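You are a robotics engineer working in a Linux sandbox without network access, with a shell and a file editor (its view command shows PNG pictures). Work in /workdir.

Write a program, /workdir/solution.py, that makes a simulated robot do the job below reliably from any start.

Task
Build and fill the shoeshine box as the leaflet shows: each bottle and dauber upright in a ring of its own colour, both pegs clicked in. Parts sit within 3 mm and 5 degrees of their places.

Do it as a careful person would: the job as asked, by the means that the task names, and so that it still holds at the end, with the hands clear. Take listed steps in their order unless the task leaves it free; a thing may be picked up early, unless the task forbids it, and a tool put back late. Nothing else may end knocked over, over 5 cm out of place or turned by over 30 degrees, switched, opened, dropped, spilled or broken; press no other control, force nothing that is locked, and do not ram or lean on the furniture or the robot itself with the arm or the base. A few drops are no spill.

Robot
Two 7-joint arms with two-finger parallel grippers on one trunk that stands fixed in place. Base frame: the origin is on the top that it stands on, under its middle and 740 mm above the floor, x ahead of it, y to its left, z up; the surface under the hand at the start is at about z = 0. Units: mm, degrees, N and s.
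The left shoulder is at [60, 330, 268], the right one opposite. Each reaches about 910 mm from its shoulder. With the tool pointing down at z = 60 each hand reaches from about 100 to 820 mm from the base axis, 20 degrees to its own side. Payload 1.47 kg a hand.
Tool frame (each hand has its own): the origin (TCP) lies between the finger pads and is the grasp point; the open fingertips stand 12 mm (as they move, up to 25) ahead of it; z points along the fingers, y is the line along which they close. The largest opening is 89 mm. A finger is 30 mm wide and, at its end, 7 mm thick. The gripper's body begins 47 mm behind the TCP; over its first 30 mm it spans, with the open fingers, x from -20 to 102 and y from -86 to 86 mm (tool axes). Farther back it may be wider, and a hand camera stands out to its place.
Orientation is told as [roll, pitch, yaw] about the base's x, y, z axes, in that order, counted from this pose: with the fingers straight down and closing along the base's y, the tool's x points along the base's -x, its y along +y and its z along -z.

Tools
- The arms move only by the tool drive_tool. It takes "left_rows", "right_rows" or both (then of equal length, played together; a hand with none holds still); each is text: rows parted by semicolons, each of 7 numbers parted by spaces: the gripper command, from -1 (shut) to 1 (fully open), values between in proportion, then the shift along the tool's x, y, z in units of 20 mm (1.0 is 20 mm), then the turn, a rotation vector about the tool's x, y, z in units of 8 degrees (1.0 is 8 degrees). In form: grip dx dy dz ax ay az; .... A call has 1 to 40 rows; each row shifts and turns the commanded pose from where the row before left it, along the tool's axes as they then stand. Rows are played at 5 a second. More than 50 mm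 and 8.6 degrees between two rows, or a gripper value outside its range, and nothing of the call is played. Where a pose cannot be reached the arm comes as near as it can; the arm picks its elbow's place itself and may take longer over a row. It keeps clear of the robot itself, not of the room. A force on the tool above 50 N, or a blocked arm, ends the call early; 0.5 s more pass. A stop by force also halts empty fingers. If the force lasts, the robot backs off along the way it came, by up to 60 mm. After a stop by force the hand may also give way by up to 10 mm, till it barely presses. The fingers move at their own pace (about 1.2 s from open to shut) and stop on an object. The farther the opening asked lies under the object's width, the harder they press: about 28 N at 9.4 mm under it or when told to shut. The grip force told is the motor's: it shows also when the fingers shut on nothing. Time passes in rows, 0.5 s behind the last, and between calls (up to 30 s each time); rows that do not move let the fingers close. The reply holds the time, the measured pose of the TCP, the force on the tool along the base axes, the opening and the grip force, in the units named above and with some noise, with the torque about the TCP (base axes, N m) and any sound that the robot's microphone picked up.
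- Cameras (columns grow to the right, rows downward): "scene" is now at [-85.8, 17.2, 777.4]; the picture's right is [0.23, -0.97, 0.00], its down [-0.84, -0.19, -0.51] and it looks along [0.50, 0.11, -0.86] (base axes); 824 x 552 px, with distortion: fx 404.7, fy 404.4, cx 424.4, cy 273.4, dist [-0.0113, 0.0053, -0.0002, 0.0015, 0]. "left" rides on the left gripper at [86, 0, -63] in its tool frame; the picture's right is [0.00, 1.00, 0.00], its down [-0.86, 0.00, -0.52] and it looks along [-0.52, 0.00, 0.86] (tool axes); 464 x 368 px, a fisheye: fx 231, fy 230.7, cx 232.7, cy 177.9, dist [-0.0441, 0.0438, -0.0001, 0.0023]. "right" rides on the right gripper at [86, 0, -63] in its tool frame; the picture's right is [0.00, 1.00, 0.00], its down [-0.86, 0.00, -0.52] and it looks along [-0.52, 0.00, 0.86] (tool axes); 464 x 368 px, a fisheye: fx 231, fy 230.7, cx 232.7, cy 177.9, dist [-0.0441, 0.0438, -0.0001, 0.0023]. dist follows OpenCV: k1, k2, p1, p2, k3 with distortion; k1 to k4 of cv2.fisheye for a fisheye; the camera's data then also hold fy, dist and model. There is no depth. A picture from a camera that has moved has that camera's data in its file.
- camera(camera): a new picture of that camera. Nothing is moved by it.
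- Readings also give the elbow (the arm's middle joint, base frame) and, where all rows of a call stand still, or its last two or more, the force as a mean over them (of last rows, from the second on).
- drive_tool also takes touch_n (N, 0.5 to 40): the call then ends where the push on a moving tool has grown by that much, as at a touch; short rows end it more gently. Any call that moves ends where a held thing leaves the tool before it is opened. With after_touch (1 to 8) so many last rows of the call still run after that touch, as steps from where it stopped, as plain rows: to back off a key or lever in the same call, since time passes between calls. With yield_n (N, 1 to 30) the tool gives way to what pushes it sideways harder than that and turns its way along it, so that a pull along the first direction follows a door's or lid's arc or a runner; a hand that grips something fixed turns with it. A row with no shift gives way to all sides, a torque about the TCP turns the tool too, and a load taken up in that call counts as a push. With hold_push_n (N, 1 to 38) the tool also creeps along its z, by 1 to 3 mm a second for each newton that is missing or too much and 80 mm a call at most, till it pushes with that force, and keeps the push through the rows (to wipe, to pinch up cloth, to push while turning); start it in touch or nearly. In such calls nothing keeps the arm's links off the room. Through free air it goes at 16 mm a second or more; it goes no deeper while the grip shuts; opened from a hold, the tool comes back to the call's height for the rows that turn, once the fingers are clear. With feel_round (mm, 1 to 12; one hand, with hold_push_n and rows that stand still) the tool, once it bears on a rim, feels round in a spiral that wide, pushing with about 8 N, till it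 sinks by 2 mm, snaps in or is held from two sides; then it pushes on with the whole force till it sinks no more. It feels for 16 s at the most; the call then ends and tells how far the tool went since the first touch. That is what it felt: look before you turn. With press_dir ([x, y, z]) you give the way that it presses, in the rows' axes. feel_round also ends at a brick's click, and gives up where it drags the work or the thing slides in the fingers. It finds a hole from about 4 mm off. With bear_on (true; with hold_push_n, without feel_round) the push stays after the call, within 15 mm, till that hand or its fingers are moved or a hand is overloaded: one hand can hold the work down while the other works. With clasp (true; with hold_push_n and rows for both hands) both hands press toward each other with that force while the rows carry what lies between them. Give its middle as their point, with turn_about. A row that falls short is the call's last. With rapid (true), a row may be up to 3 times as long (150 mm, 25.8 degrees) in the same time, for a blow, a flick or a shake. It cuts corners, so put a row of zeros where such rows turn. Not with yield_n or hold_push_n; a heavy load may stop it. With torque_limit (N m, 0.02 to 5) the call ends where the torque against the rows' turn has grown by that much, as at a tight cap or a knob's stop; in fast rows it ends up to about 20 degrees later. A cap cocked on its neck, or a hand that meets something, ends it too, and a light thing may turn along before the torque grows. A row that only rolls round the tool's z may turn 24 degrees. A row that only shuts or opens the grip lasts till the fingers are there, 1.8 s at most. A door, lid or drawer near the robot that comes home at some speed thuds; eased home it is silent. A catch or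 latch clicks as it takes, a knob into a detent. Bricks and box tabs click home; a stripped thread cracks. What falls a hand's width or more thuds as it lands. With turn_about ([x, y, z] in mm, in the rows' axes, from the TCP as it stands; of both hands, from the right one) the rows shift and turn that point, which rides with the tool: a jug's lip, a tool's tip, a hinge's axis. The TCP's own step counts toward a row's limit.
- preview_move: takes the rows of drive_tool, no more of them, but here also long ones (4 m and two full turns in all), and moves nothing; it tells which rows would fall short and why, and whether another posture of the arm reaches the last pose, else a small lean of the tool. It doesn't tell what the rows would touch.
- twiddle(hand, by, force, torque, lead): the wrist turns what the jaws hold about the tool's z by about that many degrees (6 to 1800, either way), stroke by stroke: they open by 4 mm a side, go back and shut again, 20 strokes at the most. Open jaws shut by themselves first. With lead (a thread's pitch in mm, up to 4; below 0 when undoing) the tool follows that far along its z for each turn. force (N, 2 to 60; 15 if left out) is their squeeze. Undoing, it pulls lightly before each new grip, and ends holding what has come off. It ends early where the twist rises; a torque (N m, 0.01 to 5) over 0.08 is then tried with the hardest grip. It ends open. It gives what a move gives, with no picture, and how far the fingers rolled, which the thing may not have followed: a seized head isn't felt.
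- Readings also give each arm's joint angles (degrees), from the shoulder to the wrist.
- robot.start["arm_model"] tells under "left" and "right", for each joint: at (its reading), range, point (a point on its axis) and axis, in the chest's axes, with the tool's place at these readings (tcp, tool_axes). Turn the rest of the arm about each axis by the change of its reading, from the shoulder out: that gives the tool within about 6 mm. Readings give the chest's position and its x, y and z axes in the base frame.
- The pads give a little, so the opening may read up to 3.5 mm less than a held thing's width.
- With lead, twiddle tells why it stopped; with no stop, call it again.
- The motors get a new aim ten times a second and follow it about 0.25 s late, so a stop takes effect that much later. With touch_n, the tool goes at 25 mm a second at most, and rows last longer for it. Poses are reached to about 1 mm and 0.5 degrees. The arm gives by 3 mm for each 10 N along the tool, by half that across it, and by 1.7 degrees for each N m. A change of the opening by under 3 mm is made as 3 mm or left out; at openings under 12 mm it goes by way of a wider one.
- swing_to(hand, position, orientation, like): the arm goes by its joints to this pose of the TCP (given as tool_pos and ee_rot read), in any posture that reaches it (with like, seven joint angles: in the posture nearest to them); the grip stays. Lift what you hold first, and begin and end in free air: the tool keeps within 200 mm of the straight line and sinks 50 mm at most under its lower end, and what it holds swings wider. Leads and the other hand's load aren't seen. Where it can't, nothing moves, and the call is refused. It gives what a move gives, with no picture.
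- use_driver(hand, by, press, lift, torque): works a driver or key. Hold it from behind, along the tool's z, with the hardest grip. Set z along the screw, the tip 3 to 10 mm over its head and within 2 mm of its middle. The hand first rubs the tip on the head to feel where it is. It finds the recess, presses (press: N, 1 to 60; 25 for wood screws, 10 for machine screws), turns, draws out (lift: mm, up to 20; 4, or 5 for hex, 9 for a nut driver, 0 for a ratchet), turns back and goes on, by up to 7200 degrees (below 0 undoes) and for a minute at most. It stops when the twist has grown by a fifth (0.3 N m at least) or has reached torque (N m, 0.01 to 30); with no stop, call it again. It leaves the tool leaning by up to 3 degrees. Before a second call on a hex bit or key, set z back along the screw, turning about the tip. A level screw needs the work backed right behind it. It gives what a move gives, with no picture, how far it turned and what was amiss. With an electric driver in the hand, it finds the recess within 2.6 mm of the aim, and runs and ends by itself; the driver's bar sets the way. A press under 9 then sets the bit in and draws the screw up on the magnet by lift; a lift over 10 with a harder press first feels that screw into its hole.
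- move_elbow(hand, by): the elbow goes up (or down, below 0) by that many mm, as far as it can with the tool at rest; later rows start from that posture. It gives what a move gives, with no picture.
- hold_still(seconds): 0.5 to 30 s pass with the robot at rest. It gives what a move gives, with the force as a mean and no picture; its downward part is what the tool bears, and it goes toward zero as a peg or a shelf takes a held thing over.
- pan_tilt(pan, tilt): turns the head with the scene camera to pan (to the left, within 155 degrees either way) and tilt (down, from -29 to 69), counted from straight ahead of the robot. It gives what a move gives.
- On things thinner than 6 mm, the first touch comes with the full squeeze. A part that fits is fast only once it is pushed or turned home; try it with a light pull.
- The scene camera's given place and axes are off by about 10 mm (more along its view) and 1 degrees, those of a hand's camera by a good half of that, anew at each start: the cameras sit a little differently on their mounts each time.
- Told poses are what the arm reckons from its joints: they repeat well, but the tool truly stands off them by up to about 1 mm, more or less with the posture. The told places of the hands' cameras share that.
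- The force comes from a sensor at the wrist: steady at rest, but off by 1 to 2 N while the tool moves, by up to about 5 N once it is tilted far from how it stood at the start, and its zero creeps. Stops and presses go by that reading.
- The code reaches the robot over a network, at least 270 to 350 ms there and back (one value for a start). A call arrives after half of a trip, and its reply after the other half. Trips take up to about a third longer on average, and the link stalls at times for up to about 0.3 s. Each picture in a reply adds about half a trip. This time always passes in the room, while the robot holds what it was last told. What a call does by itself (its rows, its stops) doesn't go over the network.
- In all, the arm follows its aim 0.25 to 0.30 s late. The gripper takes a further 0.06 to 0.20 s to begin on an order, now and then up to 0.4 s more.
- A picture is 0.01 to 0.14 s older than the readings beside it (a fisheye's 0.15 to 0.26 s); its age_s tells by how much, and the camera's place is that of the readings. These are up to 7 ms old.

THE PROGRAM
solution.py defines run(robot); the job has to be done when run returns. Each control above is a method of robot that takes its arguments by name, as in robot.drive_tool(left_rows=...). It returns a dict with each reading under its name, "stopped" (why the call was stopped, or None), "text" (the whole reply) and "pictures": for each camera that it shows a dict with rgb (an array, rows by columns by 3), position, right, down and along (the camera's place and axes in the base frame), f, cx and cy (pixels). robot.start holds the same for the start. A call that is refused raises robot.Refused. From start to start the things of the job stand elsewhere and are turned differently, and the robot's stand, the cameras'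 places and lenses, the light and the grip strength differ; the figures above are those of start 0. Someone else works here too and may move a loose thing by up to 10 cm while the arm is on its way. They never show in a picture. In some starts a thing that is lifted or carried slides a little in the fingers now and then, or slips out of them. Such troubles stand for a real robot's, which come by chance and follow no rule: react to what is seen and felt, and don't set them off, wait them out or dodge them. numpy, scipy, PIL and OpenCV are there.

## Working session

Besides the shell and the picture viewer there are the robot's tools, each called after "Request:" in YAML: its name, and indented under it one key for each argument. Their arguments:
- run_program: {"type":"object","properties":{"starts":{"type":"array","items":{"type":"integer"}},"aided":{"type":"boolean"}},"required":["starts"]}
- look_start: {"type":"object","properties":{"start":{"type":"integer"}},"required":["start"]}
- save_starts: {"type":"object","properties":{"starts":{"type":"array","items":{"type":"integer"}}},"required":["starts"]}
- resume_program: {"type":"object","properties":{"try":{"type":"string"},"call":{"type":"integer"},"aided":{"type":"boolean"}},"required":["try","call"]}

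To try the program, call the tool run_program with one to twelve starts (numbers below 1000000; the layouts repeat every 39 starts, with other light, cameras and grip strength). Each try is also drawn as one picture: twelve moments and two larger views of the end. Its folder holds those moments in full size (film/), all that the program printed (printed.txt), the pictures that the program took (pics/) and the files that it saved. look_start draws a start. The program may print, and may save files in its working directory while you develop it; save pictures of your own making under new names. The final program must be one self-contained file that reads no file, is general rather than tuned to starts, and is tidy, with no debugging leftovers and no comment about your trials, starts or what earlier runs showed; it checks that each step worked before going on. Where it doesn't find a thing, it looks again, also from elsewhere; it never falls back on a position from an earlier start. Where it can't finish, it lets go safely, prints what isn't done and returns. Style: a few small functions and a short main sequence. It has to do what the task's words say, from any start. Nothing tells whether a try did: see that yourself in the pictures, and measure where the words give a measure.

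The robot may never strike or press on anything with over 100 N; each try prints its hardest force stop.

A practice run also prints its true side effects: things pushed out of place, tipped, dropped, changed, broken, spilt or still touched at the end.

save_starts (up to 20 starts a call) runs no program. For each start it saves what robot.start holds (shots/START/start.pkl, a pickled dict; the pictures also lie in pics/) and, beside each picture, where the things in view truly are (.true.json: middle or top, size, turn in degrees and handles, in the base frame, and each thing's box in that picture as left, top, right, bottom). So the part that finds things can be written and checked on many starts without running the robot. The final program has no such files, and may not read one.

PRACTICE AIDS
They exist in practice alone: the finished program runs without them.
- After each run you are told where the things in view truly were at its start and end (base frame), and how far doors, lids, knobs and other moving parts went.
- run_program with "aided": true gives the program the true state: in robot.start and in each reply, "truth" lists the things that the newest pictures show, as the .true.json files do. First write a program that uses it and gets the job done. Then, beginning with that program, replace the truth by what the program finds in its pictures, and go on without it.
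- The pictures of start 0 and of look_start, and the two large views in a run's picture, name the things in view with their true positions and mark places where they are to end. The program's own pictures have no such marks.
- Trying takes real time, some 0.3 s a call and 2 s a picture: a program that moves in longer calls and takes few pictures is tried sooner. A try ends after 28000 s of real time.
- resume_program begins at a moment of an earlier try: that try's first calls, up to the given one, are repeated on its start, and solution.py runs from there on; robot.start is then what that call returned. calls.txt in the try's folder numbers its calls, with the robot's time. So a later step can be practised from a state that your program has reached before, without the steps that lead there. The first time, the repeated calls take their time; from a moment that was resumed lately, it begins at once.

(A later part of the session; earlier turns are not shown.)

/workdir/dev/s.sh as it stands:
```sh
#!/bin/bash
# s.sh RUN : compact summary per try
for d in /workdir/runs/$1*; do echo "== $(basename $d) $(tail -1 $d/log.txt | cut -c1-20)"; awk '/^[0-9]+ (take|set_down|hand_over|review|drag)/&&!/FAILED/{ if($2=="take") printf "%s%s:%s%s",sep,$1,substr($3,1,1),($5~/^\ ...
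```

Request:
run_program:
  starts: [195,198,202,207,210,211,216,220,224,227,229,231]
  aided: true

```text
start 195: the program ran to its end; ended at 1118 s after 572 calls; force stops 0; side effects: none; picture: runs/039_start195/film.png
truly, at the start (base frame, mm): shoeshine frame middle [387.0, 82.0, 75.0], turned -164.0 degrees; side board middle [240.0, -240.0, 31.0], turned -90.0 degrees; side board middle [290.0, -240.0, 31.0], turned -90.0 degrees; cream bottle middle [145.0, 219.0, 44.0], turned -123.0 degrees; cream dauber middle [81.0, 419.0, 43.0], turned -116.0 degrees; cream bottle middle [262.0, 592.0, 44.0], turned -174.0 degrees; cream dauber middle [210.0, 396.0, 43.0], turned -168.0 degrees; cream bottle middle [260.0, 484.0, 44.0], turned -58.0 degrees; cream dauber middle [319.0, 260.0, 43.0], turned 26.0 degrees; cream bottle middle [233.0, 239.0, 44.0], turned 123.0 degrees; cream dauber middle [143.0, 45.0, 43.0], turned 85.0 degrees; hole plate middle [469.0, 362.0, 16.0], turned -93.0 degrees; top bar middle [344.0, -236.0, 19.0], turned -94.0 degrees; footrest middle [463.0, -163.0, 14.0], turned -80.0 degrees; lock peg middle [692.0, -164.0, 21.0], turned 108.0 degrees; lock peg middle [606.0, -193.0, 21.0], turned 79.0 degrees
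truly, at the end (base frame, mm): shoeshine frame middle [387.0, 81.0, 75.0], turned -164.0 degrees; side board middle [406.0, 16.0, 38.0], turned 16.0 degrees; side board middle [367.0, 146.0, 38.0], turned 16.0 degrees; cream bottle middle [477.0, 82.0, 57.0], turned 133.0 degrees; cream dauber middle [460.0, 140.0, 56.0], turned -69.0 degrees; cream bottle middle [422.0, 65.0, 57.0], turned 112.0 degrees; cream dauber middle [404.0, 124.0, 56.0], turned -29.0 degrees; cream bottle middle [365.0, 48.0, 57.0], turned -175.0 degrees; cream dauber middle [348.0, 107.0, 56.0], turned -17.0 degrees; cream bottle middle [311.0, 31.0, 57.0], turned 169.0 degrees; cream dauber middle [292.0, 91.0, 56.0], turned 171.0 degrees; hole plate middle [386.0, 82.0, 54.0], turned -164.0 degrees; top bar middle [386.0, 81.0, 146.0], turned -164.0 degrees; footrest middle [386.0, 82.0, 164.0], turned -164.0 degrees; lock peg middle [515.0, 119.0, 143.0], turned 43.0 degrees; lock peg middle [258.0, 44.0, 143.0], turned 121.0 degrees
board: stopped in row 5 (right hand): the held thing left the tool; the commanded pose is now the measured one
rest: stopped in row 7 (right hand): the held thing left the tool; the commanded pose is now the measured one
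the box is built and filled

start 198: the program ran to its end; ended at 849 s after 441 calls; force stops 0; side effects: none; picture: runs/039_start198/film.png
truly, at the start (base frame, mm): shoeshine frame middle [285.0, -131.0, 75.0], turned -172.0 degrees; side board middle [240.0, -440.0, 31.0], turned -90.0 degrees; side board middle [290.0, -440.0, 31.0], turned -90.0 degrees; cream bottle middle [308.0, 84.0, 44.0], turned -73.0 degrees; cream dauber middle [503.0, -65.0, 43.0], turned 151.0 degrees; cream bottle middle [410.0, -307.0, 44.0], turned 15.0 degrees; cream dauber middle [412.0, 112.0, 43.0], turned 80.0 degrees; cream bottle middle [333.0, 303.0, 44.0], turned -13.0 degrees; cream dauber middle [330.0, 20.0, 43.0], turned 142.0 degrees; cream bottle middle [101.0, 121.0, 44.0], turned 26.0 degrees; cream dauber middle [66.0, -48.0, 43.0], turned -10.0 degrees; hole plate middle [469.0, 315.0, 16.0], turned 103.0 degrees; top bar middle [462.0, -701.0, 19.0], turned -8.0 degrees; footrest middle [543.0, -455.0, 14.0], turned 163.0 degrees; lock peg middle [258.0, -260.0, 21.0], turned -60.0 degrees; lock peg middle [600.0, -599.0, 21.0], turned -177.0 degrees
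truly, at the end (base frame, mm): shoeshine frame middle [285.0, -128.0, 75.0], turned -172.0 degrees; side board middle [276.0, -61.0, 38.0], turned 8.0 degrees; side board middle [295.0, -195.0, 38.0], turned 8.0 degrees; cream bottle middle [195.0, -114.0, 57.0], turned -20.0 degrees; cream dauber middle [203.0, -174.0, 56.0], turned 128.0 degrees; cream bottle middle [254.0, -105.0, 57.0], turned 113.0 degrees; cream dauber middle [261.0, -167.0, 56.0], turned 28.0 degrees; cream bottle middle [309.0, -98.0, 57.0], turned -95.0 degrees; cream dauber middle [319.0, -160.0, 56.0], turned 120.0 degrees; cream bottle middle [367.0, -90.0, 57.0], turned -71.0 degrees; cream dauber middle [377.0, -151.0, 56.0], turned -108.0 degrees; hole plate middle [285.0, -128.0, 54.0], turned 8.0 degrees; top bar middle [286.0, -128.0, 146.0], turned 8.0 degrees; footrest middle [287.0, -130.0, 164.0], turned 8.0 degrees; lock peg middle [153.0, -146.0, 143.0], turned -9.0 degrees; lock peg middle [418.0, -110.0, 143.0], turned -110.0 degrees
the box is built and filled

start 202: the program ran to its end; ended at 1250 s after 636 calls; force stops 0; side effects: none; picture: runs/039_start202/film.png
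truly, at the start (base frame, mm): shoeshine frame middle [321.0, 45.0, 75.0], turned -5.0 degrees; side board middle [190.0, -290.0, 31.0], turned -90.0 degrees; side board middle [240.0, -290.0, 31.0], turned -90.0 degrees; cream bottle middle [228.0, 499.0, 44.0], turned -172.0 degrees; cream dauber middle [94.0, -53.0, 43.0], turned -67.0 degrees; cream bottle middle [320.0, 437.0, 44.0], turned 5.0 degrees; cream dauber middle [167.0, 179.0, 43.0], turned 109.0 degrees; cream bottle middle [223.0, 308.0, 44.0], turned 78.0 degrees; cream dauber middle [43.0, 217.0, 43.0], turned -37.0 degrees; cream bottle middle [226.0, -99.0, 44.0], turned -136.0 degrees; cream dauber middle [200.0, 415.0, 43.0], turned -173.0 degrees; hole plate middle [430.0, 330.0, 16.0], turned -84.0 degrees; top bar middle [350.0, -276.0, 19.0], turned -114.0 degrees; footrest middle [584.0, -352.0, 14.0], turned 96.0 degrees; lock peg middle [353.0, -102.0, 21.0], turned -38.0 degrees; lock peg middle [384.0, -490.0, 21.0], turned 5.0 degrees
truly, at the end (base frame, mm): shoeshine frame middle [321.0, 46.0, 75.0], turned -5.0 degrees; side board middle [327.0, 113.0, 38.0], turned -5.0 degrees; side board middle [315.0, -22.0, 38.0], turned -5.0 degrees; cream bottle middle [405.0, 10.0, 57.0], turned -28.0 degrees; cream dauber middle [410.0, 72.0, 56.0], turned -12.0 degrees; cream bottle middle [347.0, 15.0, 57.0], turned -73.0 degrees; cream dauber middle [353.0, 78.0, 56.0], turned 29.0 degrees; cream bottle middle [289.0, 20.0, 57.0], turned 86.0 degrees; cream dauber middle [293.0, 82.0, 56.0], turned 151.0 degrees; cream bottle middle [231.0, 25.0, 57.0], turned -67.0 degrees; cream dauber middle [236.0, 87.0, 56.0], turned 134.0 degrees; hole plate middle [320.0, 45.0, 54.0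], turned 175.0 degrees; top bar middle [321.0, 46.0, 146.0], turned 175.0 degrees; footrest middle [321.0, 48.0, 164.0], turned 175.0 degrees; lock peg middle [454.0, 34.0, 143.0], turned -27.0 degrees; lock peg middle [187.0, 58.0, 143.0], turned 104.0 degrees
bottle: stopped (left hand): the held thing left the tool; the commanded pose is now the measured one
bottle: stopped (left hand): the held thing left the tool; the commanded pose is now the measured one
bottle: stopped (left hand): the held thing left the tool; the commanded pose is now the measured one
the box is built and filled

start 207: the program ran to its end; ended at 1547 s after 800 calls; force stops 0; side effects: none; picture: runs/039_start207/film.png
truly, at the start (base frame, mm): shoeshine frame middle [365.0, 28.0, 75.0], turned 99.0 degrees; side board middle [190.0, -340.0, 31.0], turned -90.0 degrees; side board middle [240.0, -340.0, 31.0], turned -90.0 degrees; cream bottle middle [217.0, 350.0, 44.0], turned -113.0 degrees; cream dauber middle [163.0, 19.0, 43.0], turned -105.0 degrees; cream bottle middle [165.0, 343.0, 44.0], turned 70.0 degrees; cream dauber middle [256.0, 253.0, 43.0], turned 36.0 degrees; cream bottle middle [197.0, 443.0, 44.0], turned -40.0 degrees; cream dauber middle [69.0, 167.0, 43.0], turned 113.0 degrees; cream bottle middle [80.0, 76.0, 44.0], turned 9.0 degrees; cream dauber middle [318.0, 446.0, 43.0], turned 95.0 degrees; hole plate middle [458.0, 316.0, 16.0], turned -157.0 degrees; top bar middle [300.0, -418.0, 19.0], turned -93.0 degrees; footrest middle [476.0, -295.0, 14.0], turned 180.0 degrees; lock peg middle [427.0, -381.0, 21.0], turned 83.0 degrees; lock peg middle [627.0, -339.0, 21.0], turned 114.0 degrees
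truly, at the end (base frame, mm): shoeshine frame middle [368.0, 28.0, 75.0], turned 99.0 degrees; side board middle [300.0, 18.0, 38.0], turned -81.0 degrees; cream bottle middle [381.0, 117.0, 57.0], turned 106.0 degrees; cream dauber middle [319.0, 109.0, 56.0], turned -110.0 degrees; cream bottle middle [389.0, 61.0, 57.0], turned 78.0 degrees; cream dauber middle [328.0, 51.0, 56.0], turned 45.0 degrees; cream bottle middle [399.0, 3.0, 57.0], turned 119.0 degrees; cream dauber middle [338.0, -7.0, 56.0], turned -178.0 degrees; cream bottle middle [407.0, -55.0, 57.0], turned -178.0 degrees; cream dauber middle [348.0, -63.0, 56.0], turned -1.0 degrees; hole plate middle [368.0, 28.0, 54.0], turned -81.0 degrees; top bar middle [367.0, 28.0, 146.0], turned 99.0 degrees; footrest middle [366.0, 27.0, 164.0], turned -81.0 degrees; lock peg middle [388.0, -104.0, 143.0], turned 138.0 degrees; lock peg middle [347.0, 161.0, 143.0], turned 66.0 degrees
board: stopped (right hand): the held thing left the tool; the commanded pose is now the measured one
peg: stopped in row 6 (right hand): the held thing left the tool; the commanded pose is now the measured one
peg: the hand does not get down to it
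rest: it does not go in
the box is built and filled

start 210: the program ran to its end; ended at 1266 s after 630 calls; force stops 1, the hardest at 50 N; side effects: none; picture: runs/039_start210/film.png
truly, at the start (base frame, mm): shoeshine frame middle [328.0, -215.0, 75.0], turned -89.0 degrees; side board middle [240.0, -540.0, 31.0], turned -90.0 degrees; side board middle [290.0, -540.0, 31.0], turned -90.0 degrees; cream bottle middle [290.0, 142.0, 44.0], turned 17.0 degrees; cream dauber middle [488.0, -99.0, 43.0], turned 14.0 degrees; cream bottle middle [80.0, 86.0, 44.0], turned 53.0 degrees; cream dauber middle [63.0, 184.0, 43.0], turned -79.0 degrees; cream bottle middle [412.0, 221.0, 44.0], turned -6.0 degrees; cream dauber middle [166.0, -226.0, 43.0], turned 33.0 degrees; cream bottle middle [264.0, 21.0, 44.0], turned 130.0 degrees; cream dauber middle [164.0, -128.0, 43.0], turned -60.0 degrees; hole plate middle [485.0, 121.0, 16.0], turned 176.0 degrees; top bar middle [352.0, -561.0, 19.0], turned -90.0 degrees; footrest middle [638.0, -590.0, 14.0], turned -52.0 degrees; lock peg middle [485.0, -543.0, 21.0], turned 79.0 degrees; lock peg middle [491.0, -609.0, 21.0], turned -91.0 degrees
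truly, at the end (base frame, mm): shoeshine frame middle [329.0, -215.0, 75.0], turned -89.0 degrees; side board middle [397.0, -213.0, 38.0], turned -89.0 degrees; side board middle [261.0, -216.0, 38.0], turned 92.0 degrees; cream bottle middle [353.0, -127.0, 57.0], turned -26.0 degrees; cream dauber middle [290.0, -127.0, 56.0], turned -104.0 degrees; cream bottle middle [355.0, -184.0, 57.0], turned 34.0 degrees; cream dauber middle [291.0, -187.0, 56.0], turned -117.0 degrees; cream bottle middle [355.0, -241.0, 57.0], turned -64.0 degrees; cream dauber middle [294.0, -244.0, 56.0], turned 19.0 degrees; cream bottle middle [357.0, -300.0, 57.0], turned 158.0 degrees; cream dauber middle [295.0, -302.0, 56.0], turned -14.0 degrees; hole plate middle [328.0, -214.0, 54.0], turned -89.0 degrees; top bar middle [329.0, -214.0, 146.0], turned 91.0 degrees; footrest middle [328.0, -214.0, 164.0], turned -88.0 degrees; lock peg middle [325.0, -81.0, 143.0], turned 149.0 degrees; lock peg middle [332.0, -349.0, 143.0], turned 2.0 degrees
board: stopped in row 6 (right hand): the held thing left the tool; the commanded pose is now the measured one
board: the fingers missed it
the box is built and filled

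start 211: the program ran to its end; ended at 1521 s after 807 calls; force stops 1, the hardest at 53 N; side effects: none; picture: runs/039_start211/film.png
truly, at the start (base frame, mm): shoeshine frame middle [229.0, 73.0, 75.0], turned -95.0 degrees; side board middle [240.0, -290.0, 31.0], turned -90.0 degrees; side board middle [290.0, -290.0, 31.0], turned -90.0 degrees; cream bottle middle [245.0, 561.0, 44.0], turned 162.0 degrees; cream dauber middle [108.0, 409.0, 43.0], turned 65.0 degrees; cream bottle middle [365.0, 86.0, 44.0], turned -87.0 degrees; cream dauber middle [231.0, 315.0, 43.0], turned -173.0 degrees; cream bottle middle [247.0, 431.0, 44.0], turned 71.0 degrees; cream dauber middle [497.0, 20.0, 43.0], turned 137.0 degrees; cream bottle middle [169.0, 290.0, 44.0], turned -9.0 degrees; cream dauber middle [458.0, 142.0, 43.0], turned 118.0 degrees; hole plate middle [430.0, 339.0, 16.0], turned -77.0 degrees; top bar middle [367.0, -322.0, 19.0], turned -97.0 degrees; footrest middle [465.0, -152.0, 14.0], turned 88.0 degrees; lock peg middle [593.0, -250.0, 21.0], turned -114.0 degrees; lock peg middle [512.0, -302.0, 21.0], turned -144.0 degrees
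truly, at the end (base frame, mm): shoeshine frame middle [230.0, 73.0, 75.0], turned -95.0 degrees; side board middle [297.0, 67.0, 38.0], turned 85.0 degrees; side board middle [162.0, 79.0, 38.0], turned -95.0 degrees; cream bottle middle [264.0, 158.0, 57.0], turned 37.0 degrees; cream dauber middle [201.0, 163.0, 56.0], turned -81.0 degrees; cream bottle middle [259.0, 100.0, 57.0], turned -154.0 degrees; cream dauber middle [196.0, 104.0, 56.0], turned -58.0 degrees; cream bottle middle [254.0, 42.0, 57.0], turned -9.0 degrees; cream dauber middle [192.0, 46.0, 56.0], turned 0.0 degrees; cream bottle middle [250.0, -17.0, 57.0], turned 78.0 degrees; cream dauber middle [188.0, -12.0, 56.0], turned 165.0 degrees; hole plate middle [230.0, 73.0, 54.0], turned -95.0 degrees; top bar middle [230.0, 73.0, 146.0], turned -95.0 degrees; footrest middle [465.0, -152.0, 14.0], turned 88.0 degrees; lock peg middle [651.0, -167.0, 10.0], turned -46.0 degrees; lock peg middle [219.0, -61.0, 143.0], turned -90.0 degrees
dauber: stopped in row 5 (right hand): the held thing left the tool; the commanded pose is now the measured one
dauber: stopped (left hand): the held thing left the tool; the commanded pose is now the measured one
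peg: stopped in row 5 (right hand): the held thing left the tool; the commanded pose is now the measured one
peg: stopped in row 4 (right hand): the force on the tool passed its limit at 53 N (the readings are from after the stop); the commanded pose is now the measured one
peg: no hand reaches it
peg: no hand reaches it
peg: no hand reaches it
peg: no hand reaches it
not done: rest, peg

start 216: the program ran to its end; ended at 848 s after 462 calls; force stops 0; side effects: none; picture: runs/039_start216/film.png
truly, at the start (base frame, mm): shoeshine frame middle [263.0, -34.0, 75.0], turned -79.0 degrees; side board middle [190.0, -340.0, 31.0], turned -90.0 degrees; side board middle [240.0, -340.0, 31.0], turned -90.0 degrees; cream bottle middle [181.0, 195.0, 44.0], turned 177.0 degrees; cream dauber middle [185.0, 251.0, 43.0], turned 117.0 degrees; cream bottle middle [288.0, 214.0, 44.0], turned -24.0 degrees; cream dauber middle [118.0, 225.0, 43.0], turned 143.0 degrees; cream bottle middle [211.0, 484.0, 44.0], turned 159.0 degrees; cream dauber middle [107.0, -147.0, 43.0], turned 39.0 degrees; cream bottle middle [89.0, 39.0, 44.0], turned -111.0 degrees; cream dauber middle [271.0, 154.0, 43.0], turned 25.0 degrees; hole plate middle [463.0, 333.0, 16.0], turned -96.0 degrees; top bar middle [316.0, -394.0, 19.0], turned -83.0 degrees; footrest middle [431.0, -279.0, 14.0], turned -93.0 degrees; lock peg middle [525.0, -387.0, 21.0], turned 110.0 degrees; lock peg middle [612.0, -321.0, 21.0], turned -162.0 degrees
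truly, at the end (base frame, mm): shoeshine frame middle [263.0, -34.0, 75.0], turned -79.0 degrees; side board middle [330.0, -21.0, 38.0], turned -79.0 degrees; side board middle [197.0, -47.0, 38.0], turned -79.0 degrees; cream bottle middle [273.0, 58.0, 57.0], turned 114.0 degrees; cream dauber middle [212.0, 46.0, 56.0], turned 83.0 degrees; cream bottle middle [285.0, 1.0, 57.0], turned -88.0 degrees; cream dauber middle [224.0, -11.0, 56.0], turned -176.0 degrees; cream bottle middle [296.0, -55.0, 57.0], turned 50.0 degrees; cream dauber middle [235.0, -69.0, 56.0], turned -9.0 degrees; cream bottle middle [307.0, -113.0, 57.0], turned -40.0 degrees; cream dauber middle [246.0, -125.0, 56.0], turned 6.0 degrees; hole plate middle [264.0, -33.0, 54.0], turned -79.0 degrees; top bar middle [263.0, -34.0, 146.0], turned 101.0 degrees; footrest middle [262.0, -34.0, 164.0], turned -79.0 degrees; lock peg middle [237.0, 98.0, 143.0], turned -179.0 degrees; lock peg middle [289.0, -165.0, 143.0], turned -122.0 degrees
the box is built and filled

start 220: the program ran to its end; ended at 801 s after 429 calls; force stops 0; side effects: none; picture: runs/039_start220/film.png
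truly, at the start (base frame, mm): shoeshine frame middle [256.0, -139.0, 75.0], turned 178.0 degrees; side board middle [240.0, -440.0, 31.0], turned -90.0 degrees; side board middle [290.0, -440.0, 31.0], turned -90.0 degrees; cream bottle middle [142.0, 53.0, 44.0], turned -170.0 degrees; cream dauber middle [367.0, 286.0, 43.0], turned -39.0 degrees; cream bottle middle [209.0, -12.0, 44.0], turned 83.0 degrees; cream dauber middle [293.0, 335.0, 43.0], turned -162.0 degrees; cream bottle middle [252.0, 273.0, 44.0], turned -171.0 degrees; cream dauber middle [209.0, 85.0, 43.0], turned 135.0 degrees; cream bottle middle [165.0, 215.0, 44.0], turned -3.0 degrees; cream dauber middle [271.0, 210.0, 43.0], turned -149.0 degrees; hole plate middle [416.0, 102.0, 16.0], turned 96.0 degrees; top bar middle [423.0, -642.0, 19.0], turned 164.0 degrees; footrest middle [527.0, -450.0, 14.0], turned 173.0 degrees; lock peg middle [553.0, -330.0, 21.0], turned 137.0 degrees; lock peg middle [503.0, -267.0, 21.0], turned -161.0 degrees
truly, at the end (base frame, mm): shoeshine frame middle [257.0, -139.0, 75.0], turned 178.0 degrees; side board middle [260.0, -71.0, 38.0], turned -2.0 degrees; side board middle [255.0, -208.0, 38.0], turned -2.0 degrees; cream bottle middle [344.0, -170.0, 57.0], turned 82.0 degrees; cream dauber middle [346.0, -108.0, 56.0], turned 154.0 degrees; cream bottle middle [285.0, -166.0, 57.0], turned 94.0 degrees; cream dauber middle [289.0, -105.0, 56.0], turned 91.0 degrees; cream bottle middle [228.0, -165.0, 57.0], turned 112.0 degrees; cream dauber middle [231.0, -102.0, 56.0], turned 118.0 degrees; cream bottle middle [171.0, -162.0, 57.0], turned 9.0 degrees; cream dauber middle [172.0, -100.0, 56.0], turned -106.0 degrees; hole plate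 middle [258.0, -138.0, 54.0], turned 178.0 degrees; top bar middle [257.0, -139.0, 146.0], turned 178.0 degrees; footrest middle [257.0, -138.0, 164.0], turned 178.0 degrees; lock peg middle [391.0, -145.0, 143.0], turned 164.0 degrees; lock peg middle [123.0, -134.0, 143.0], turned -90.0 degrees
the box is built and filled

start 224: the program ran to its end; ended at 948 s after 497 calls; force stops 0; side effects: none; picture: runs/039_start224/film.png
truly, at the start (base frame, mm): shoeshine frame middle [274.0, 43.0, 75.0], turned -84.0 degrees; side board middle [190.0, -290.0, 31.0], turned -90.0 degrees; side board middle [240.0, -290.0, 31.0], turned -90.0 degrees; cream bottle middle [187.0, 354.0, 44.0], turned 54.0 degrees; cream dauber middle [413.0, 201.0, 43.0], turned -71.0 degrees; cream bottle middle [120.0, 69.0, 44.0], turned -22.0 degrees; cream dauber middle [277.0, 394.0, 43.0], turned 28.0 degrees; cream bottle middle [302.0, 568.0, 44.0], turned 96.0 degrees; cream dauber middle [348.0, 415.0, 43.0], turned 114.0 degrees; cream bottle middle [412.0, 130.0, 44.0], turned 72.0 degrees; cream dauber middle [303.0, 338.0, 43.0], turned 4.0 degrees; hole plate middle [499.0, 408.0, 16.0], turned -110.0 degrees; top bar middle [293.0, -332.0, 19.0], turned -92.0 degrees; footrest middle [377.0, -244.0, 14.0], turned -94.0 degrees; lock peg middle [536.0, -277.0, 21.0], turned 29.0 degrees; lock peg middle [472.0, -284.0, 21.0], turned -169.0 degrees
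truly, at the end (base frame, mm): shoeshine frame middle [273.0, 43.0, 75.0], turned -84.0 degrees; side board middle [341.0, 50.0, 38.0], turned 96.0 degrees; side board middle [206.0, 36.0, 38.0], turned 96.0 degrees; cream bottle middle [291.0, 132.0, 57.0], turned -27.0 degrees; cream dauber middle [229.0, 126.0, 56.0], turned -147.0 degrees; cream bottle middle [297.0, 73.0, 57.0], turned -47.0 degrees; cream dauber middle [235.0, 67.0, 56.0], turned 4.0 degrees; cream bottle middle [305.0, 16.0, 57.0], turned -3.0 degrees; cream dauber middle [242.0, 10.0, 56.0], turned 120.0 degrees; cream bottle middle [310.0, -41.0, 57.0], turned 124.0 degrees; cream dauber middle [250.0, -47.0, 56.0], turned -35.0 degrees; hole plate middle [274.0, 43.0, 54.0], turned -83.0 degrees; top bar middle [274.0, 42.0, 146.0], turned -84.0 degrees; footrest middle [273.0, 42.0, 164.0], turned -84.0 degrees; lock peg middle [288.0, -90.0, 143.0], turned 84.0 degrees; lock peg middle [258.0, 176.0, 143.0], turned -103.0 degrees
plate: stopped in row 7 (left hand): the held thing left the tool; the commanded pose is now the measured one
the box is built and filled

start 227: the program ran to its end; ended at 993 s after 527 calls; force stops 0; side effects: none; picture: runs/039_start227/film.png
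truly, at the start (base frame, mm): shoeshine frame middle [345.0, -209.0, 75.0], turned -91.0 degrees; side board middle [240.0, -540.0, 31.0], turned -90.0 degrees; side board middle [290.0, -540.0, 31.0], turned -90.0 degrees; cream bottle middle [241.0, -15.0, 44.0], turned 39.0 degrees; cream dauber middle [305.0, 9.0, 43.0], turned 56.0 degrees; cream bottle middle [156.0, -238.0, 44.0], turned -57.0 degrees; cream dauber middle [573.0, 36.0, 43.0], turned 78.0 degrees; cream bottle middle [80.0, 179.0, 44.0], turned 70.0 degrees; cream dauber middle [242.0, 193.0, 43.0], turned 89.0 degrees; cream bottle middle [164.0, 58.0, 44.0], turned 142.0 degrees; cream dauber middle [510.0, -123.0, 43.0], turned -43.0 degrees; hole plate middle [437.0, 85.0, 16.0], turned -89.0 degrees; top bar middle [378.0, -558.0, 19.0], turned -105.0 degrees; footrest middle [574.0, -565.0, 14.0], turned 161.0 degrees; lock peg middle [475.0, -421.0, 21.0], turned 40.0 degrees; lock peg middle [510.0, -686.0, 26.0], turned 156.0 degrees
truly, at the end (base frame, mm): shoeshine frame middle [345.0, -210.0, 75.0], turned -91.0 degrees; side board middle [278.0, -208.0, 38.0], turned 89.0 degrees; side board middle [413.0, -212.0, 38.0], turned 89.0 degrees; cream bottle middle [376.0, -124.0, 57.0], turned 23.0 degrees; cream dauber middle [313.0, -121.0, 56.0], turned -6.0 degrees; cream bottle middle [374.0, -182.0, 57.0], turned -103.0 degrees; cream dauber middle [311.0, -180.0, 56.0], turned 62.0 degrees; cream bottle middle [373.0, -241.0, 57.0], turned -97.0 degrees; cream dauber middle [309.0, -239.0, 56.0], turned 133.0 degrees; cream bottle middle [371.0, -298.0, 57.0], turned 155.0 degrees; cream dauber middle [309.0, -297.0, 56.0], turned 7.0 degrees; hole plate middle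 [346.0, -210.0, 54.0], turned -91.0 degrees; top bar middle [345.0, -211.0, 146.0], turned 89.0 degrees; footrest middle [344.0, -210.0, 164.0], turned -91.0 degrees; lock peg middle [342.0, -344.0, 143.0], turned 54.0 degrees; lock peg middle [348.0, -76.0, 143.0], turned -125.0 degrees
dauber: out of reach
dauber: out of reach
dauber: out of reach
peg: it is not seen where it was
the box is built and filled

start 229: the program ran to its end; ended at 993 s after 520 calls; force stops 0; side effects: none; picture: runs/039_start229/film.png
truly, at the start (base frame, mm): shoeshine frame middle [183.0, -118.0, 75.0], turned 79.0 degrees; side board middle [240.0, -440.0, 31.0], turned -90.0 degrees; side board middle [290.0, -440.0, 31.0], turned -90.0 degrees; cream bottle middle [57.0, 182.0, 44.0], turned 81.0 degrees; cream dauber middle [209.0, 173.0, 43.0], turned 20.0 degrees; cream bottle middle [270.0, 98.0, 44.0], turned -10.0 degrees; cream dauber middle [333.0, 143.0, 43.0], turned -19.0 degrees; cream bottle middle [420.0, 303.0, 44.0], turned -34.0 degrees; cream dauber middle [235.0, 364.0, 43.0], turned -172.0 degrees; cream bottle middle [345.0, 248.0, 44.0], turned 19.0 degrees; cream dauber middle [391.0, -52.0, 43.0], turned 156.0 degrees; hole plate middle [562.0, 244.0, 16.0], turned -68.0 degrees; top bar middle [335.0, -406.0, 19.0], turned -90.0 degrees; footrest middle [440.0, -209.0, 14.0], turned -88.0 degrees; lock peg middle [173.0, -441.0, 21.0], turned -102.0 degrees; lock peg middle [467.0, -428.0, 21.0], turned 174.0 degrees
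truly, at the end (base frame, mm): shoeshine frame middle [182.0, -117.0, 75.0], turned 79.0 degrees; side board middle [116.0, -104.0, 38.0], turned 79.0 degrees; side board middle [249.0, -130.0, 38.0], turned 79.0 degrees; cream bottle middle [225.0, -36.0, 57.0], turned 9.0 degrees; cream dauber middle [164.0, -25.0, 56.0], turned -51.0 degrees; cream bottle middle [214.0, -93.0, 57.0], turned -81.0 degrees; cream dauber middle [152.0, -82.0, 56.0], turned -15.0 degrees; cream bottle middle [204.0, -150.0, 57.0], turned -105.0 degrees; cream dauber middle [143.0, -139.0, 56.0], turned -93.0 degrees; cream dauber middle [132.0, -196.0, 56.0], turned 176.0 degrees; hole plate middle [182.0, -117.0, 54.0], turned -101.0 degrees; top bar middle [182.0, -117.0, 146.0], turned 79.0 degrees; footrest middle [181.0, -116.0, 164.0], turned -100.0 degrees; lock peg middle [158.0, -249.0, 143.0], turned -23.0 degrees; lock peg middle [207.0, 14.0, 143.0], turned -104.0 degrees
rest: the hand does not get down to it
the box is built and filled

start 231: the program ran to its end; ended at 1074 s after 556 calls; force stops 0; side effects: none; picture: runs/039_start231/film.png
truly, at the start (base frame, mm): shoeshine frame middle [294.0, -80.0, 75.0], turned -93.0 degrees; side board middle [190.0, -390.0, 31.0], turned -90.0 degrees; side board middle [240.0, -390.0, 31.0], turned -90.0 degrees; cream bottle middle [429.0, 84.0, 44.0], turned 178.0 degrees; cream dauber middle [85.0, 158.0, 43.0], turned 92.0 degrees; cream bottle middle [20.0, 103.0, 44.0], turned -129.0 degrees; cream dauber middle [236.0, 146.0, 43.0], turned 43.0 degrees; cream bottle middle [253.0, 230.0, 44.0], turned 69.0 degrees; cream dauber middle [165.0, -161.0, 43.0], turned 42.0 degrees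; cream bottle middle [455.0, -125.0, 44.0], turned 30.0 degrees; cream dauber middle [112.0, 29.0, 43.0], turned -60.0 degrees; hole plate middle [539.0, 235.0, 16.0], turned -175.0 degrees; top bar middle [292.0, -442.0, 19.0], turned -92.0 degrees; footrest middle [436.0, -298.0, 14.0], turned 91.0 degrees; lock peg middle [63.0, -452.0, 21.0], turned -103.0 degrees; lock peg middle [474.0, -561.0, 21.0], turned 1.0 degrees
truly, at the end (base frame, mm): shoeshine frame middle [296.0, -80.0, 75.0], turned -94.0 degrees; side board middle [228.0, -76.0, 38.0], turned -94.0 degrees; side board middle [364.0, -84.0, 38.0], turned -93.0 degrees; cream bottle middle [328.0, 5.0, 57.0], turned 129.0 degrees; cream dauber middle [266.0, 9.0, 56.0], turned 88.0 degrees; cream bottle middle [324.0, -53.0, 57.0], turned 101.0 degrees; cream dauber middle [262.0, -50.0, 56.0], turned 55.0 degrees; cream bottle middle [321.0, -111.0, 57.0], turned 35.0 degrees; cream dauber middle [259.0, -107.0, 56.0], turned -13.0 degrees; cream bottle middle [317.0, -170.0, 57.0], turned 86.0 degrees; cream dauber middle [256.0, -166.0, 56.0], turned -17.0 degrees; hole plate middle [295.0, -81.0, 54.0], turned -94.0 degrees; top bar middle [295.0, -80.0, 146.0], turned 86.0 degrees; footrest middle [294.0, -81.0, 164.0], turned -94.0 degrees; lock peg middle [304.0, 54.0, 143.0], turned 43.0 degrees; lock peg middle [287.0, -214.0, 143.0], turned 57.0 degrees
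bottle: stopped in row 5 (left hand): the held thing left the tool; the commanded pose is now the measured one
bottle: out of reach
bottle: out of reach
bottle: out of reach
the box is built and filled
```

```bash
cd /workdir && dev/s.sh 039 | cut -c1-330
```

```text
== 039_start195 END 572 real 1906 {'
46:rboa
      55 r {} [292.2 -239.6 206.3] F [-0.6 0.1 -0.9] M [-0.03, -0.06, 0.01] w 0.0  stopped in row 5 (right hand): the held thing left the tool; the commanded pose is now the
   55 put FAILED stopped in row 5 (right hand): the held thing left the tool; the commanded pose is now the measured one
 56:REVIEW
   99 search12 board q2.08 [273.8 -241.6 24.7]  err[-0.2 0.4 0.7] tilt86/90 23s
   118 search3 board q2.22 [274.9 -240.2 24.6]  err[0.9 1.8 0.6] tilt88/90 6s
 118:rboa 150:rboa 158:HAND_OVER 164:lboa 201:lpla 222:lred-b 242:lbro-b 262:lblu-b 282:lbla-b 302:lred-d 322:lblu-d 343:lbro-d 363:lbla-d 388:rbar 410:rpeg 443:rpeg 475:rres
      484 r {} [467.5 -141.3 249.7] F [0.4 -0.2 0.2] M [-0.01, 0.1, 0.01] w 1.5 {'heard': 'thud'} stopped in row 7 (right hand): the held thing left the tool; the commanded 
   484 put FAILED stopped in row 7 (right hand): the held thing left the tool; the commanded pose is now the measured one
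 485:REVIEW
   527 search12 rest q2.03 [468.1 -166.8 15.0]  err[0.1 1.2 1.0] 0.0 17s
   546 search3 rest q2.17 [469.8 -167.3 14.3]  err[1.8 0.7 0.3] -0.0 4s
 546:rres
== 039_start198 END 441 real 1519 {'
47:rboa 78:rboa 112:lpla 135:lblu-b 157:lred-b 178:lbla-b 204:rbro-b 228:lred-d 249:lbro-d 275:rbla-d 301:lblu-d 328:rbar 351:rpeg 383:rpeg 413:rres
== 039_start202 END 636 real 2087 {'
46:rboa 76:rboa 114:lpla 136:lbro-b
      145 l {'hand': 'left', 'position': [343.40752436237364, 19.93197723831156, 305.0], 'orientation': [-2.8940793554937467e-05, 0.09997976175110274, 130.00575045932902], '
   145 put FAILED stopped (left hand): the held thing left the tool; the commanded pose is now the measured one
 145:REVIEW
   187 search12 brown bottle q1.49 [413.9 227.4 44.4]  err[0.9 0.4 0.4] tilt1/0 22s
   205 search3 brown bottle q1.84 [413.6 226.9 44.2]  err[0.6 -0.1 0.2] tilt0/0 5s
 205:lbro-b
      214 l {} [413.5 226.3 289.2] F [0.4 0.0 0.5] M [0.0, 0.07, 0.0] w 25.2 {'heard': 'thud'} 
      215 swing_to stopped (left hand): the held thing left the tool; the commanded pose is now the measured one
   215 put FAILED stopped (left hand): the held thing left the tool; the commanded pose is now the measured one
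 215:REVIEW
   257 search12 brown bottle q1.49 [417.0 231.6 44.6]  err[1.0 0.6 0.6] tilt1/0 20s
   275 search3 brown bottle q1.84 [417.2 231.0 44.4]  err[1.2 -0.0 0.4] tilt0/0 5s
 275:lbro-b 295:lblu-b 317:lbla-b 338:lred-b
      349 l {'hand': 'left', 'position': [304.66971276174786, 38.313990817193485, 305.0], 'orientation': [-0.4999836473551165, 14.699985730399428, -166.21215040630855], 'lik
   349 put FAILED stopped (left hand): the held thing left the tool; the commanded pose is now the measured one
 349:REVIEW
   391 search12 red bottle q1.63 [363.1 170.9 44.0]  err[1.1 -0.1 -0.0] tilt1/0 22s
   409 search3 red bottle q1.88 [362.9 171.0 44.0]  err[0.9 -0.0 0.0] tilt0/0 4s
 409:lred-b 433:rbla-d 460:lbro-d 481:lblu-d 501:lred-d 526:rbar 548:rpeg 580:rpeg 610:rres
== 039_start207 END 800 real 2474 {'
46:rboa 78:rboa 86:SET_DOWN
      89 r {'hand': 'right', 'position': [278.1321562789849, -139.11642487945542, 305.0], 'orientation': [-2.5418046608405408e-06, -29.699996378032417, -179.95021387030937],
   89 set_down FAILED stopped (right hand): the held thing left the tool; the commanded pose is now the measured one
 89:REVIEW
   131 search12 board q1.66 [230.3 -144.4 25.8]  err[0.3 -0.4 0.8] 0.1 21s
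   150 search3 board q2.31 [230.2 -143.5 25.2]  err[0.2 0.5 0.2] 0.1 5s
 156:lboa 190:lpla 212:lblu-b 233:lred-b 254:lbla-b 275:lbro-b 295:lred-d 316:lbro-d 336:lbla-d 357:lblu-d 381:rbar 405:rpeg 434:rpeg
      442 r {} [627.1 -339.8 269.6] F [1.2 0.5 -0.1] M [-0.09, 0.17, -0.02] w 0.0 {'heard': 'thud'} stopped in row 6 (right hand): the held thing left the tool; the commande
   442 put FAILED stopped in row 6 (right hand): the held thing left the tool; the commanded pose is now the measured one
 443:REVIEW
   486 search12 peg q0.69 [621.3 -216.2 14.1]  err[-3.7 1.8 6.1] tilt63/86 9s
   492 search1 peg q2.02 [625.7 -218.0 8.4]  err[0.7 0.0 0.4] tilt84/86 1s
 492:rpeg
   500 take FAILED the hand does not get down to it
 501:REVIEW
   544 search12 peg q0.90 [628.1 -218.0 8.5]  err[2.1 0.0 0.5] tilt87/86 9s
   550 search1 peg q2.02 [625.7 -218.5 9.2]  err[-0.3 -0.5 1.2] tilt84/86 1s
 550:rpeg 559:SET_DOWN 575:lpeg 610:rres!!!
   695 put FAILED it does not go in
 695:SET_DOWN 706:REVIEW
   749 search12 rest q1.89 [168.3 -15.7 14.1]  err[1.3 0.3 0.1] 0.6 12s
   772 search3 rest q2.13 [168.5 -15.0 13.9]  err[1.5 1.0 -0.1] 0.4 4s
 772:rres
== 039_start210 END 630 real 2115 {'
48:rboa
      57 r {} [238.9 -539.9 247.6] F [-0.3 0.0 -0.4] M [-0.01, -0.05, 0.0] w 0.0  stopped in row 6 (right hand): the held thing left the tool; the commanded pose is now the 
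   57 put FAILED stopped in row 6 (right hand): the held thing left the tool; the commanded pose is now the measured one
 58:REVIEW
   100 search12 board q2.12 [181.5 -539.2 5.9]  err[-0.5 -0.2 1.9] tilt87/90 20s
   122 search3 board q2.30 [180.8 -536.7 6.3]  err[-1.2 2.3 2.3] tilt87/90 5s
   122 search12 board q1.55 [289.8 -538.7 29.7]  err[-0.2 1.3 -1.3] 0.1 18s
   141 search3 board q1.37 [290.0 -538.5 32.1]  err[-0.0 1.5 1.1] 0.0 6s
 141:rboa 172:rboa
   181 take FAILED the fingers missed it
 182:REVIEW
   225 search12 board q2.21 [160.0 -544.6 5.9]  err[-0.0 0.4 1.9] tilt88/90 19s
   248 search3 board q2.40 [159.7 -543.2 6.3]  err[-0.3 1.8 2.3] tilt89/90 6s
 248:rboa 258:HAND_OVER 265:lboa 304:lpla 328:lbro-b 351:lbla-b 376:rblu-b 402:lred-b 428:rred-d 449:rblu-d 471:rbla-d 496:lbro-d 524:rbar 546:rpeg 575:rpeg 606:rres
== 039_start211 END 807 real 2362 {'
47:rboa 81:rboa 120:lpla 142:lred-b 163:lbla-b 184:lbro-b 203:lblu-b 224:lbro-d 246:lred-d 273:rblu-d
      282 r {} [458.4 141.6 245.1] F [0.1 0.3 -0.5] M [-0.04, 0.02, 0.01] w 0.0  stopped in row 5 (right hand): the held thing left the tool; the commanded pose is now the m
   282 put FAILED stopped in row 5 (right hand): the held thing left the tool; the commanded pose is now the measured one
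 283:REVIEW
   326 search12 blue dauber q1.52 [457.9 142.2 43.3]  err[0.9 0.2 0.3] tilt1/0 17s
   345 search3 blue dauber q1.70 [458.1 141.8 43.7]  err[1.1 -0.2 0.7] tilt0/0 4s
 350:rblu-d 377:lbla-d
      389 l {'hand': 'left', 'position': [246.4084068090964, 107.94711149549639, 305.0], 'orientation': [0.09961192256357329, -29.799935439129058, 13.808188767208062], 'like
   389 put FAILED stopped (left hand): the held thing left the tool; the commanded pose is now the measured one
 389:REVIEW
   431 search12 black dauber q1.57 [270.4 455.5 11.8]  err[0.4 0.5 -0.2] tilt91/90 14s
   450 search3 black dauber q1.41 [270.4 455.8 13.2]  err[0.4 0.8 1.2] tilt90/90 4s
 450:lbla-d 480:rbar 503:rpeg 536:rpeg
      545 r {} [593.9 -250.7 240.1] F [0.6 0.0 -0.3] M [0.03, 0.07, 0.04] w 0.0  stopped in row 5 (right hand): the held thing left the tool; the commanded pose is now the m
   545 put FAILED stopped in row 5 (right hand): the held thing left the tool; the commanded pose is now the measured one
 546:REVIEW
   589 search12 peg q0.80 [672.5 -157.3 10.8]  err[1.5 -0.3 0.8] tilt70/80 8s
   595 search1 peg q1.61 [670.0 -158.6 13.5]  err[-1.0 -1.6 3.5] tilt79/80 1s
 595:rpeg
   601 take FAILED stopped in row 4 (right hand): the force on the tool passed its limit at 53 N (the readings are from after the stop); the commanded pose is now the measur
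 602:REVIEW
   645 search12 peg q0.68 [633.1 -166.0 11.3]  err[2.1 1.0 1.3] tilt68/80 9s
   651 search1 peg q1.86 [642.7 -164.4 9.2]  err[0.7 3.6 -0.8] tilt82/80 1s
 651:DRAG
   651 drag FAILED no hand reaches it
 652:REVIEW
   695 search12 peg q0.71 [646.2 -162.2 9.0]  err[4.2 5.8 -1.0] tilt79/80 7s
   701 search1 peg q1.84 [642.8 -165.9 8.4]  err[0.8 2.1 -1.6] tilt77/80 1s
 701:DRAG
   701 drag FAILED no hand reaches it
 702:REVIEW
   745 search12 peg q0.68 [647.3 -173.1 16.2]  err[5.3 -5.1 6.2] tilt96/80 7s
   751 search1 peg q1.74 [646.0 -164.4 8.0]  err[-0.0 2.6 -2.0] tilt78/80 1s
 751:DRAG
   751 drag FAILED no hand reaches it
 752:REVIEW
   795 search12 peg q0.71 [649.3 -164.9 10.1]  err[3.3 2.1 0.1] tilt72/80 8s
   801 search1 peg q1.76 [651.5 -162.4 7.7]  err[0.5 4.6 -2.3] tilt79/80 1s
 801:DRAG
   801 drag FAILED no hand reaches it
== 039_start216 END 462 real 1507 {'
46:rboa 80:rboa 88:SET_DOWN 103:lboa 134:lpla 156:lred-b 178:lbro-b 204:rblu-b 230:lbla-b 255:rred-d 282:lbro-d 305:lbla-d 327:lblu-d 353:rbar 375:rpeg 408:rpeg 438:rres
== 039_start220 END 429 real 1541 {'
47:rboa 78:rboa 112:lpla 135:lbla-b 158:lbro-b 181:lred-b 203:lblu-b 225:lbro-d 247:lblu-d 269:lred-d 292:lbla-d 317:rbar 341:rpeg 372:rpeg 402:rres
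== 039_start224 END 497 real 1663 {'
46:rboa 80:rboa 117:lpla
      126 l {} [492.9 410.1 289.4] F [-0.2 0.1 0.0] M [-0.02, -0.02, 0.0] w 0.0 {'heard': 'thud'} stopped in row 7 (left hand): the held thing left the tool; the commanded p
   126 put FAILED stopped in row 7 (left hand): the held thing left the tool; the commanded pose is now the measured one
 126:REVIEW
   168 search12 plate q1.82 [496.7 411.9 16.2]  err[1.7 0.9 0.2] -0.3 31s
   187 search3 plate q1.92 [496.4 410.7 16.7]  err[1.4 -0.3 0.7] -0.4 7s
 187:lpla 209:lbro-b 230:lred-b 253:rblu-b 278:lbla-b 299:lbro-d 319:lred-d 340:lbla-d 360:lblu-d 386:rbar 410:rpeg 442:rpeg 472:rres
== 039_start227 END 527 real 1687 {'
47:rboa 78:rboa 108:rpla! 143:lbla-b 170:rblu-b 192:rbro-b 216:lred-b 239:lbla-d 265:rblu-d 286:rred-d
   290 take FAILED out of reach
 290:rred-d
   294 take FAILED out of reach
 294:rred-d
   298 take FAILED out of reach
 298:rred-d 324:lbro-d 351:rbar 374:rpeg 402:rpeg
   407 take FAILED it is not seen where it was
 408:REVIEW
   451 search12 peg q1.37 [509.6 -685.5 24.7]  err[-0.4 0.5 -1.3] tilt6/5 8s
   471 search3 peg q1.90 [510.2 -685.4 26.2]  err[0.2 0.6 0.2] tilt6/5 2s
 471:rpeg 502:rres
== 039_start229 END 520 real 1750 {'
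46:rboa 81:rboa 116:lpla! 148:lbro-b 169:lred-b 190:lbla-b 218:rblu-b 245:lbla-d 267:lbro-d 288:lred-d 315:rblu-d 336:rbar 360:rpeg 392:rpeg 425:rres
   432 take FAILED the hand does not get down to it
 433:REVIEW
   475 search12 rest q1.99 [381.3 -214.5 14.4]  err[1.3 0.5 0.4] -0.3 16s
   493 search3 rest q2.21 [381.6 -214.8 13.9]  err[1.6 0.2 -0.1] -0.4 4s
 493:rres
== 039_start231 END 556 real 1866 {'
47:rboa 77:rboa 112:lpla 136:lred-b 158:lbro-b
      169 l {} [140.5 104.6 297.8] F [-0.2 -0.4 -0.2] M [0.04, -0.02, 0.0] w 0.0 {'heard': 'thud'} stopped in row 5 (left hand): the held thing left the tool; the commanded 
   169 put FAILED stopped in row 5 (left hand): the held thing left the tool; the commanded pose is now the measured one
 169:REVIEW
   212 search12 brown bottle q1.61 [1.9 135.1 18.2]  err[0.9 0.1 0.2] tilt92/90 18s
   243 search4 brown bottle q2.03 [1.2 134.6 18.2]  err[0.2 -0.4 0.2] tilt91/90 6s
 243:lbla-b 268:rblu-b 292:lbro-b
   295 swing_to REFUSED it found no way there; nothing moved
   295 take FAILED out of reach
 299:rbro-b
   302 swing_to REFUSED it found no way there; nothing moved
   302 take FAILED out of reach
 302:rbro-b
   304 swing_to REFUSED it found no way there; nothing moved
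   304 take FAILED out of reach
 308:lbro-b 317:SET_DOWN 327:lbro-b 346:lbro-d 373:rred-d 394:rblu-d 420:lbla-d 447:rbar 470:rpeg 500:rpeg 532:rres
```

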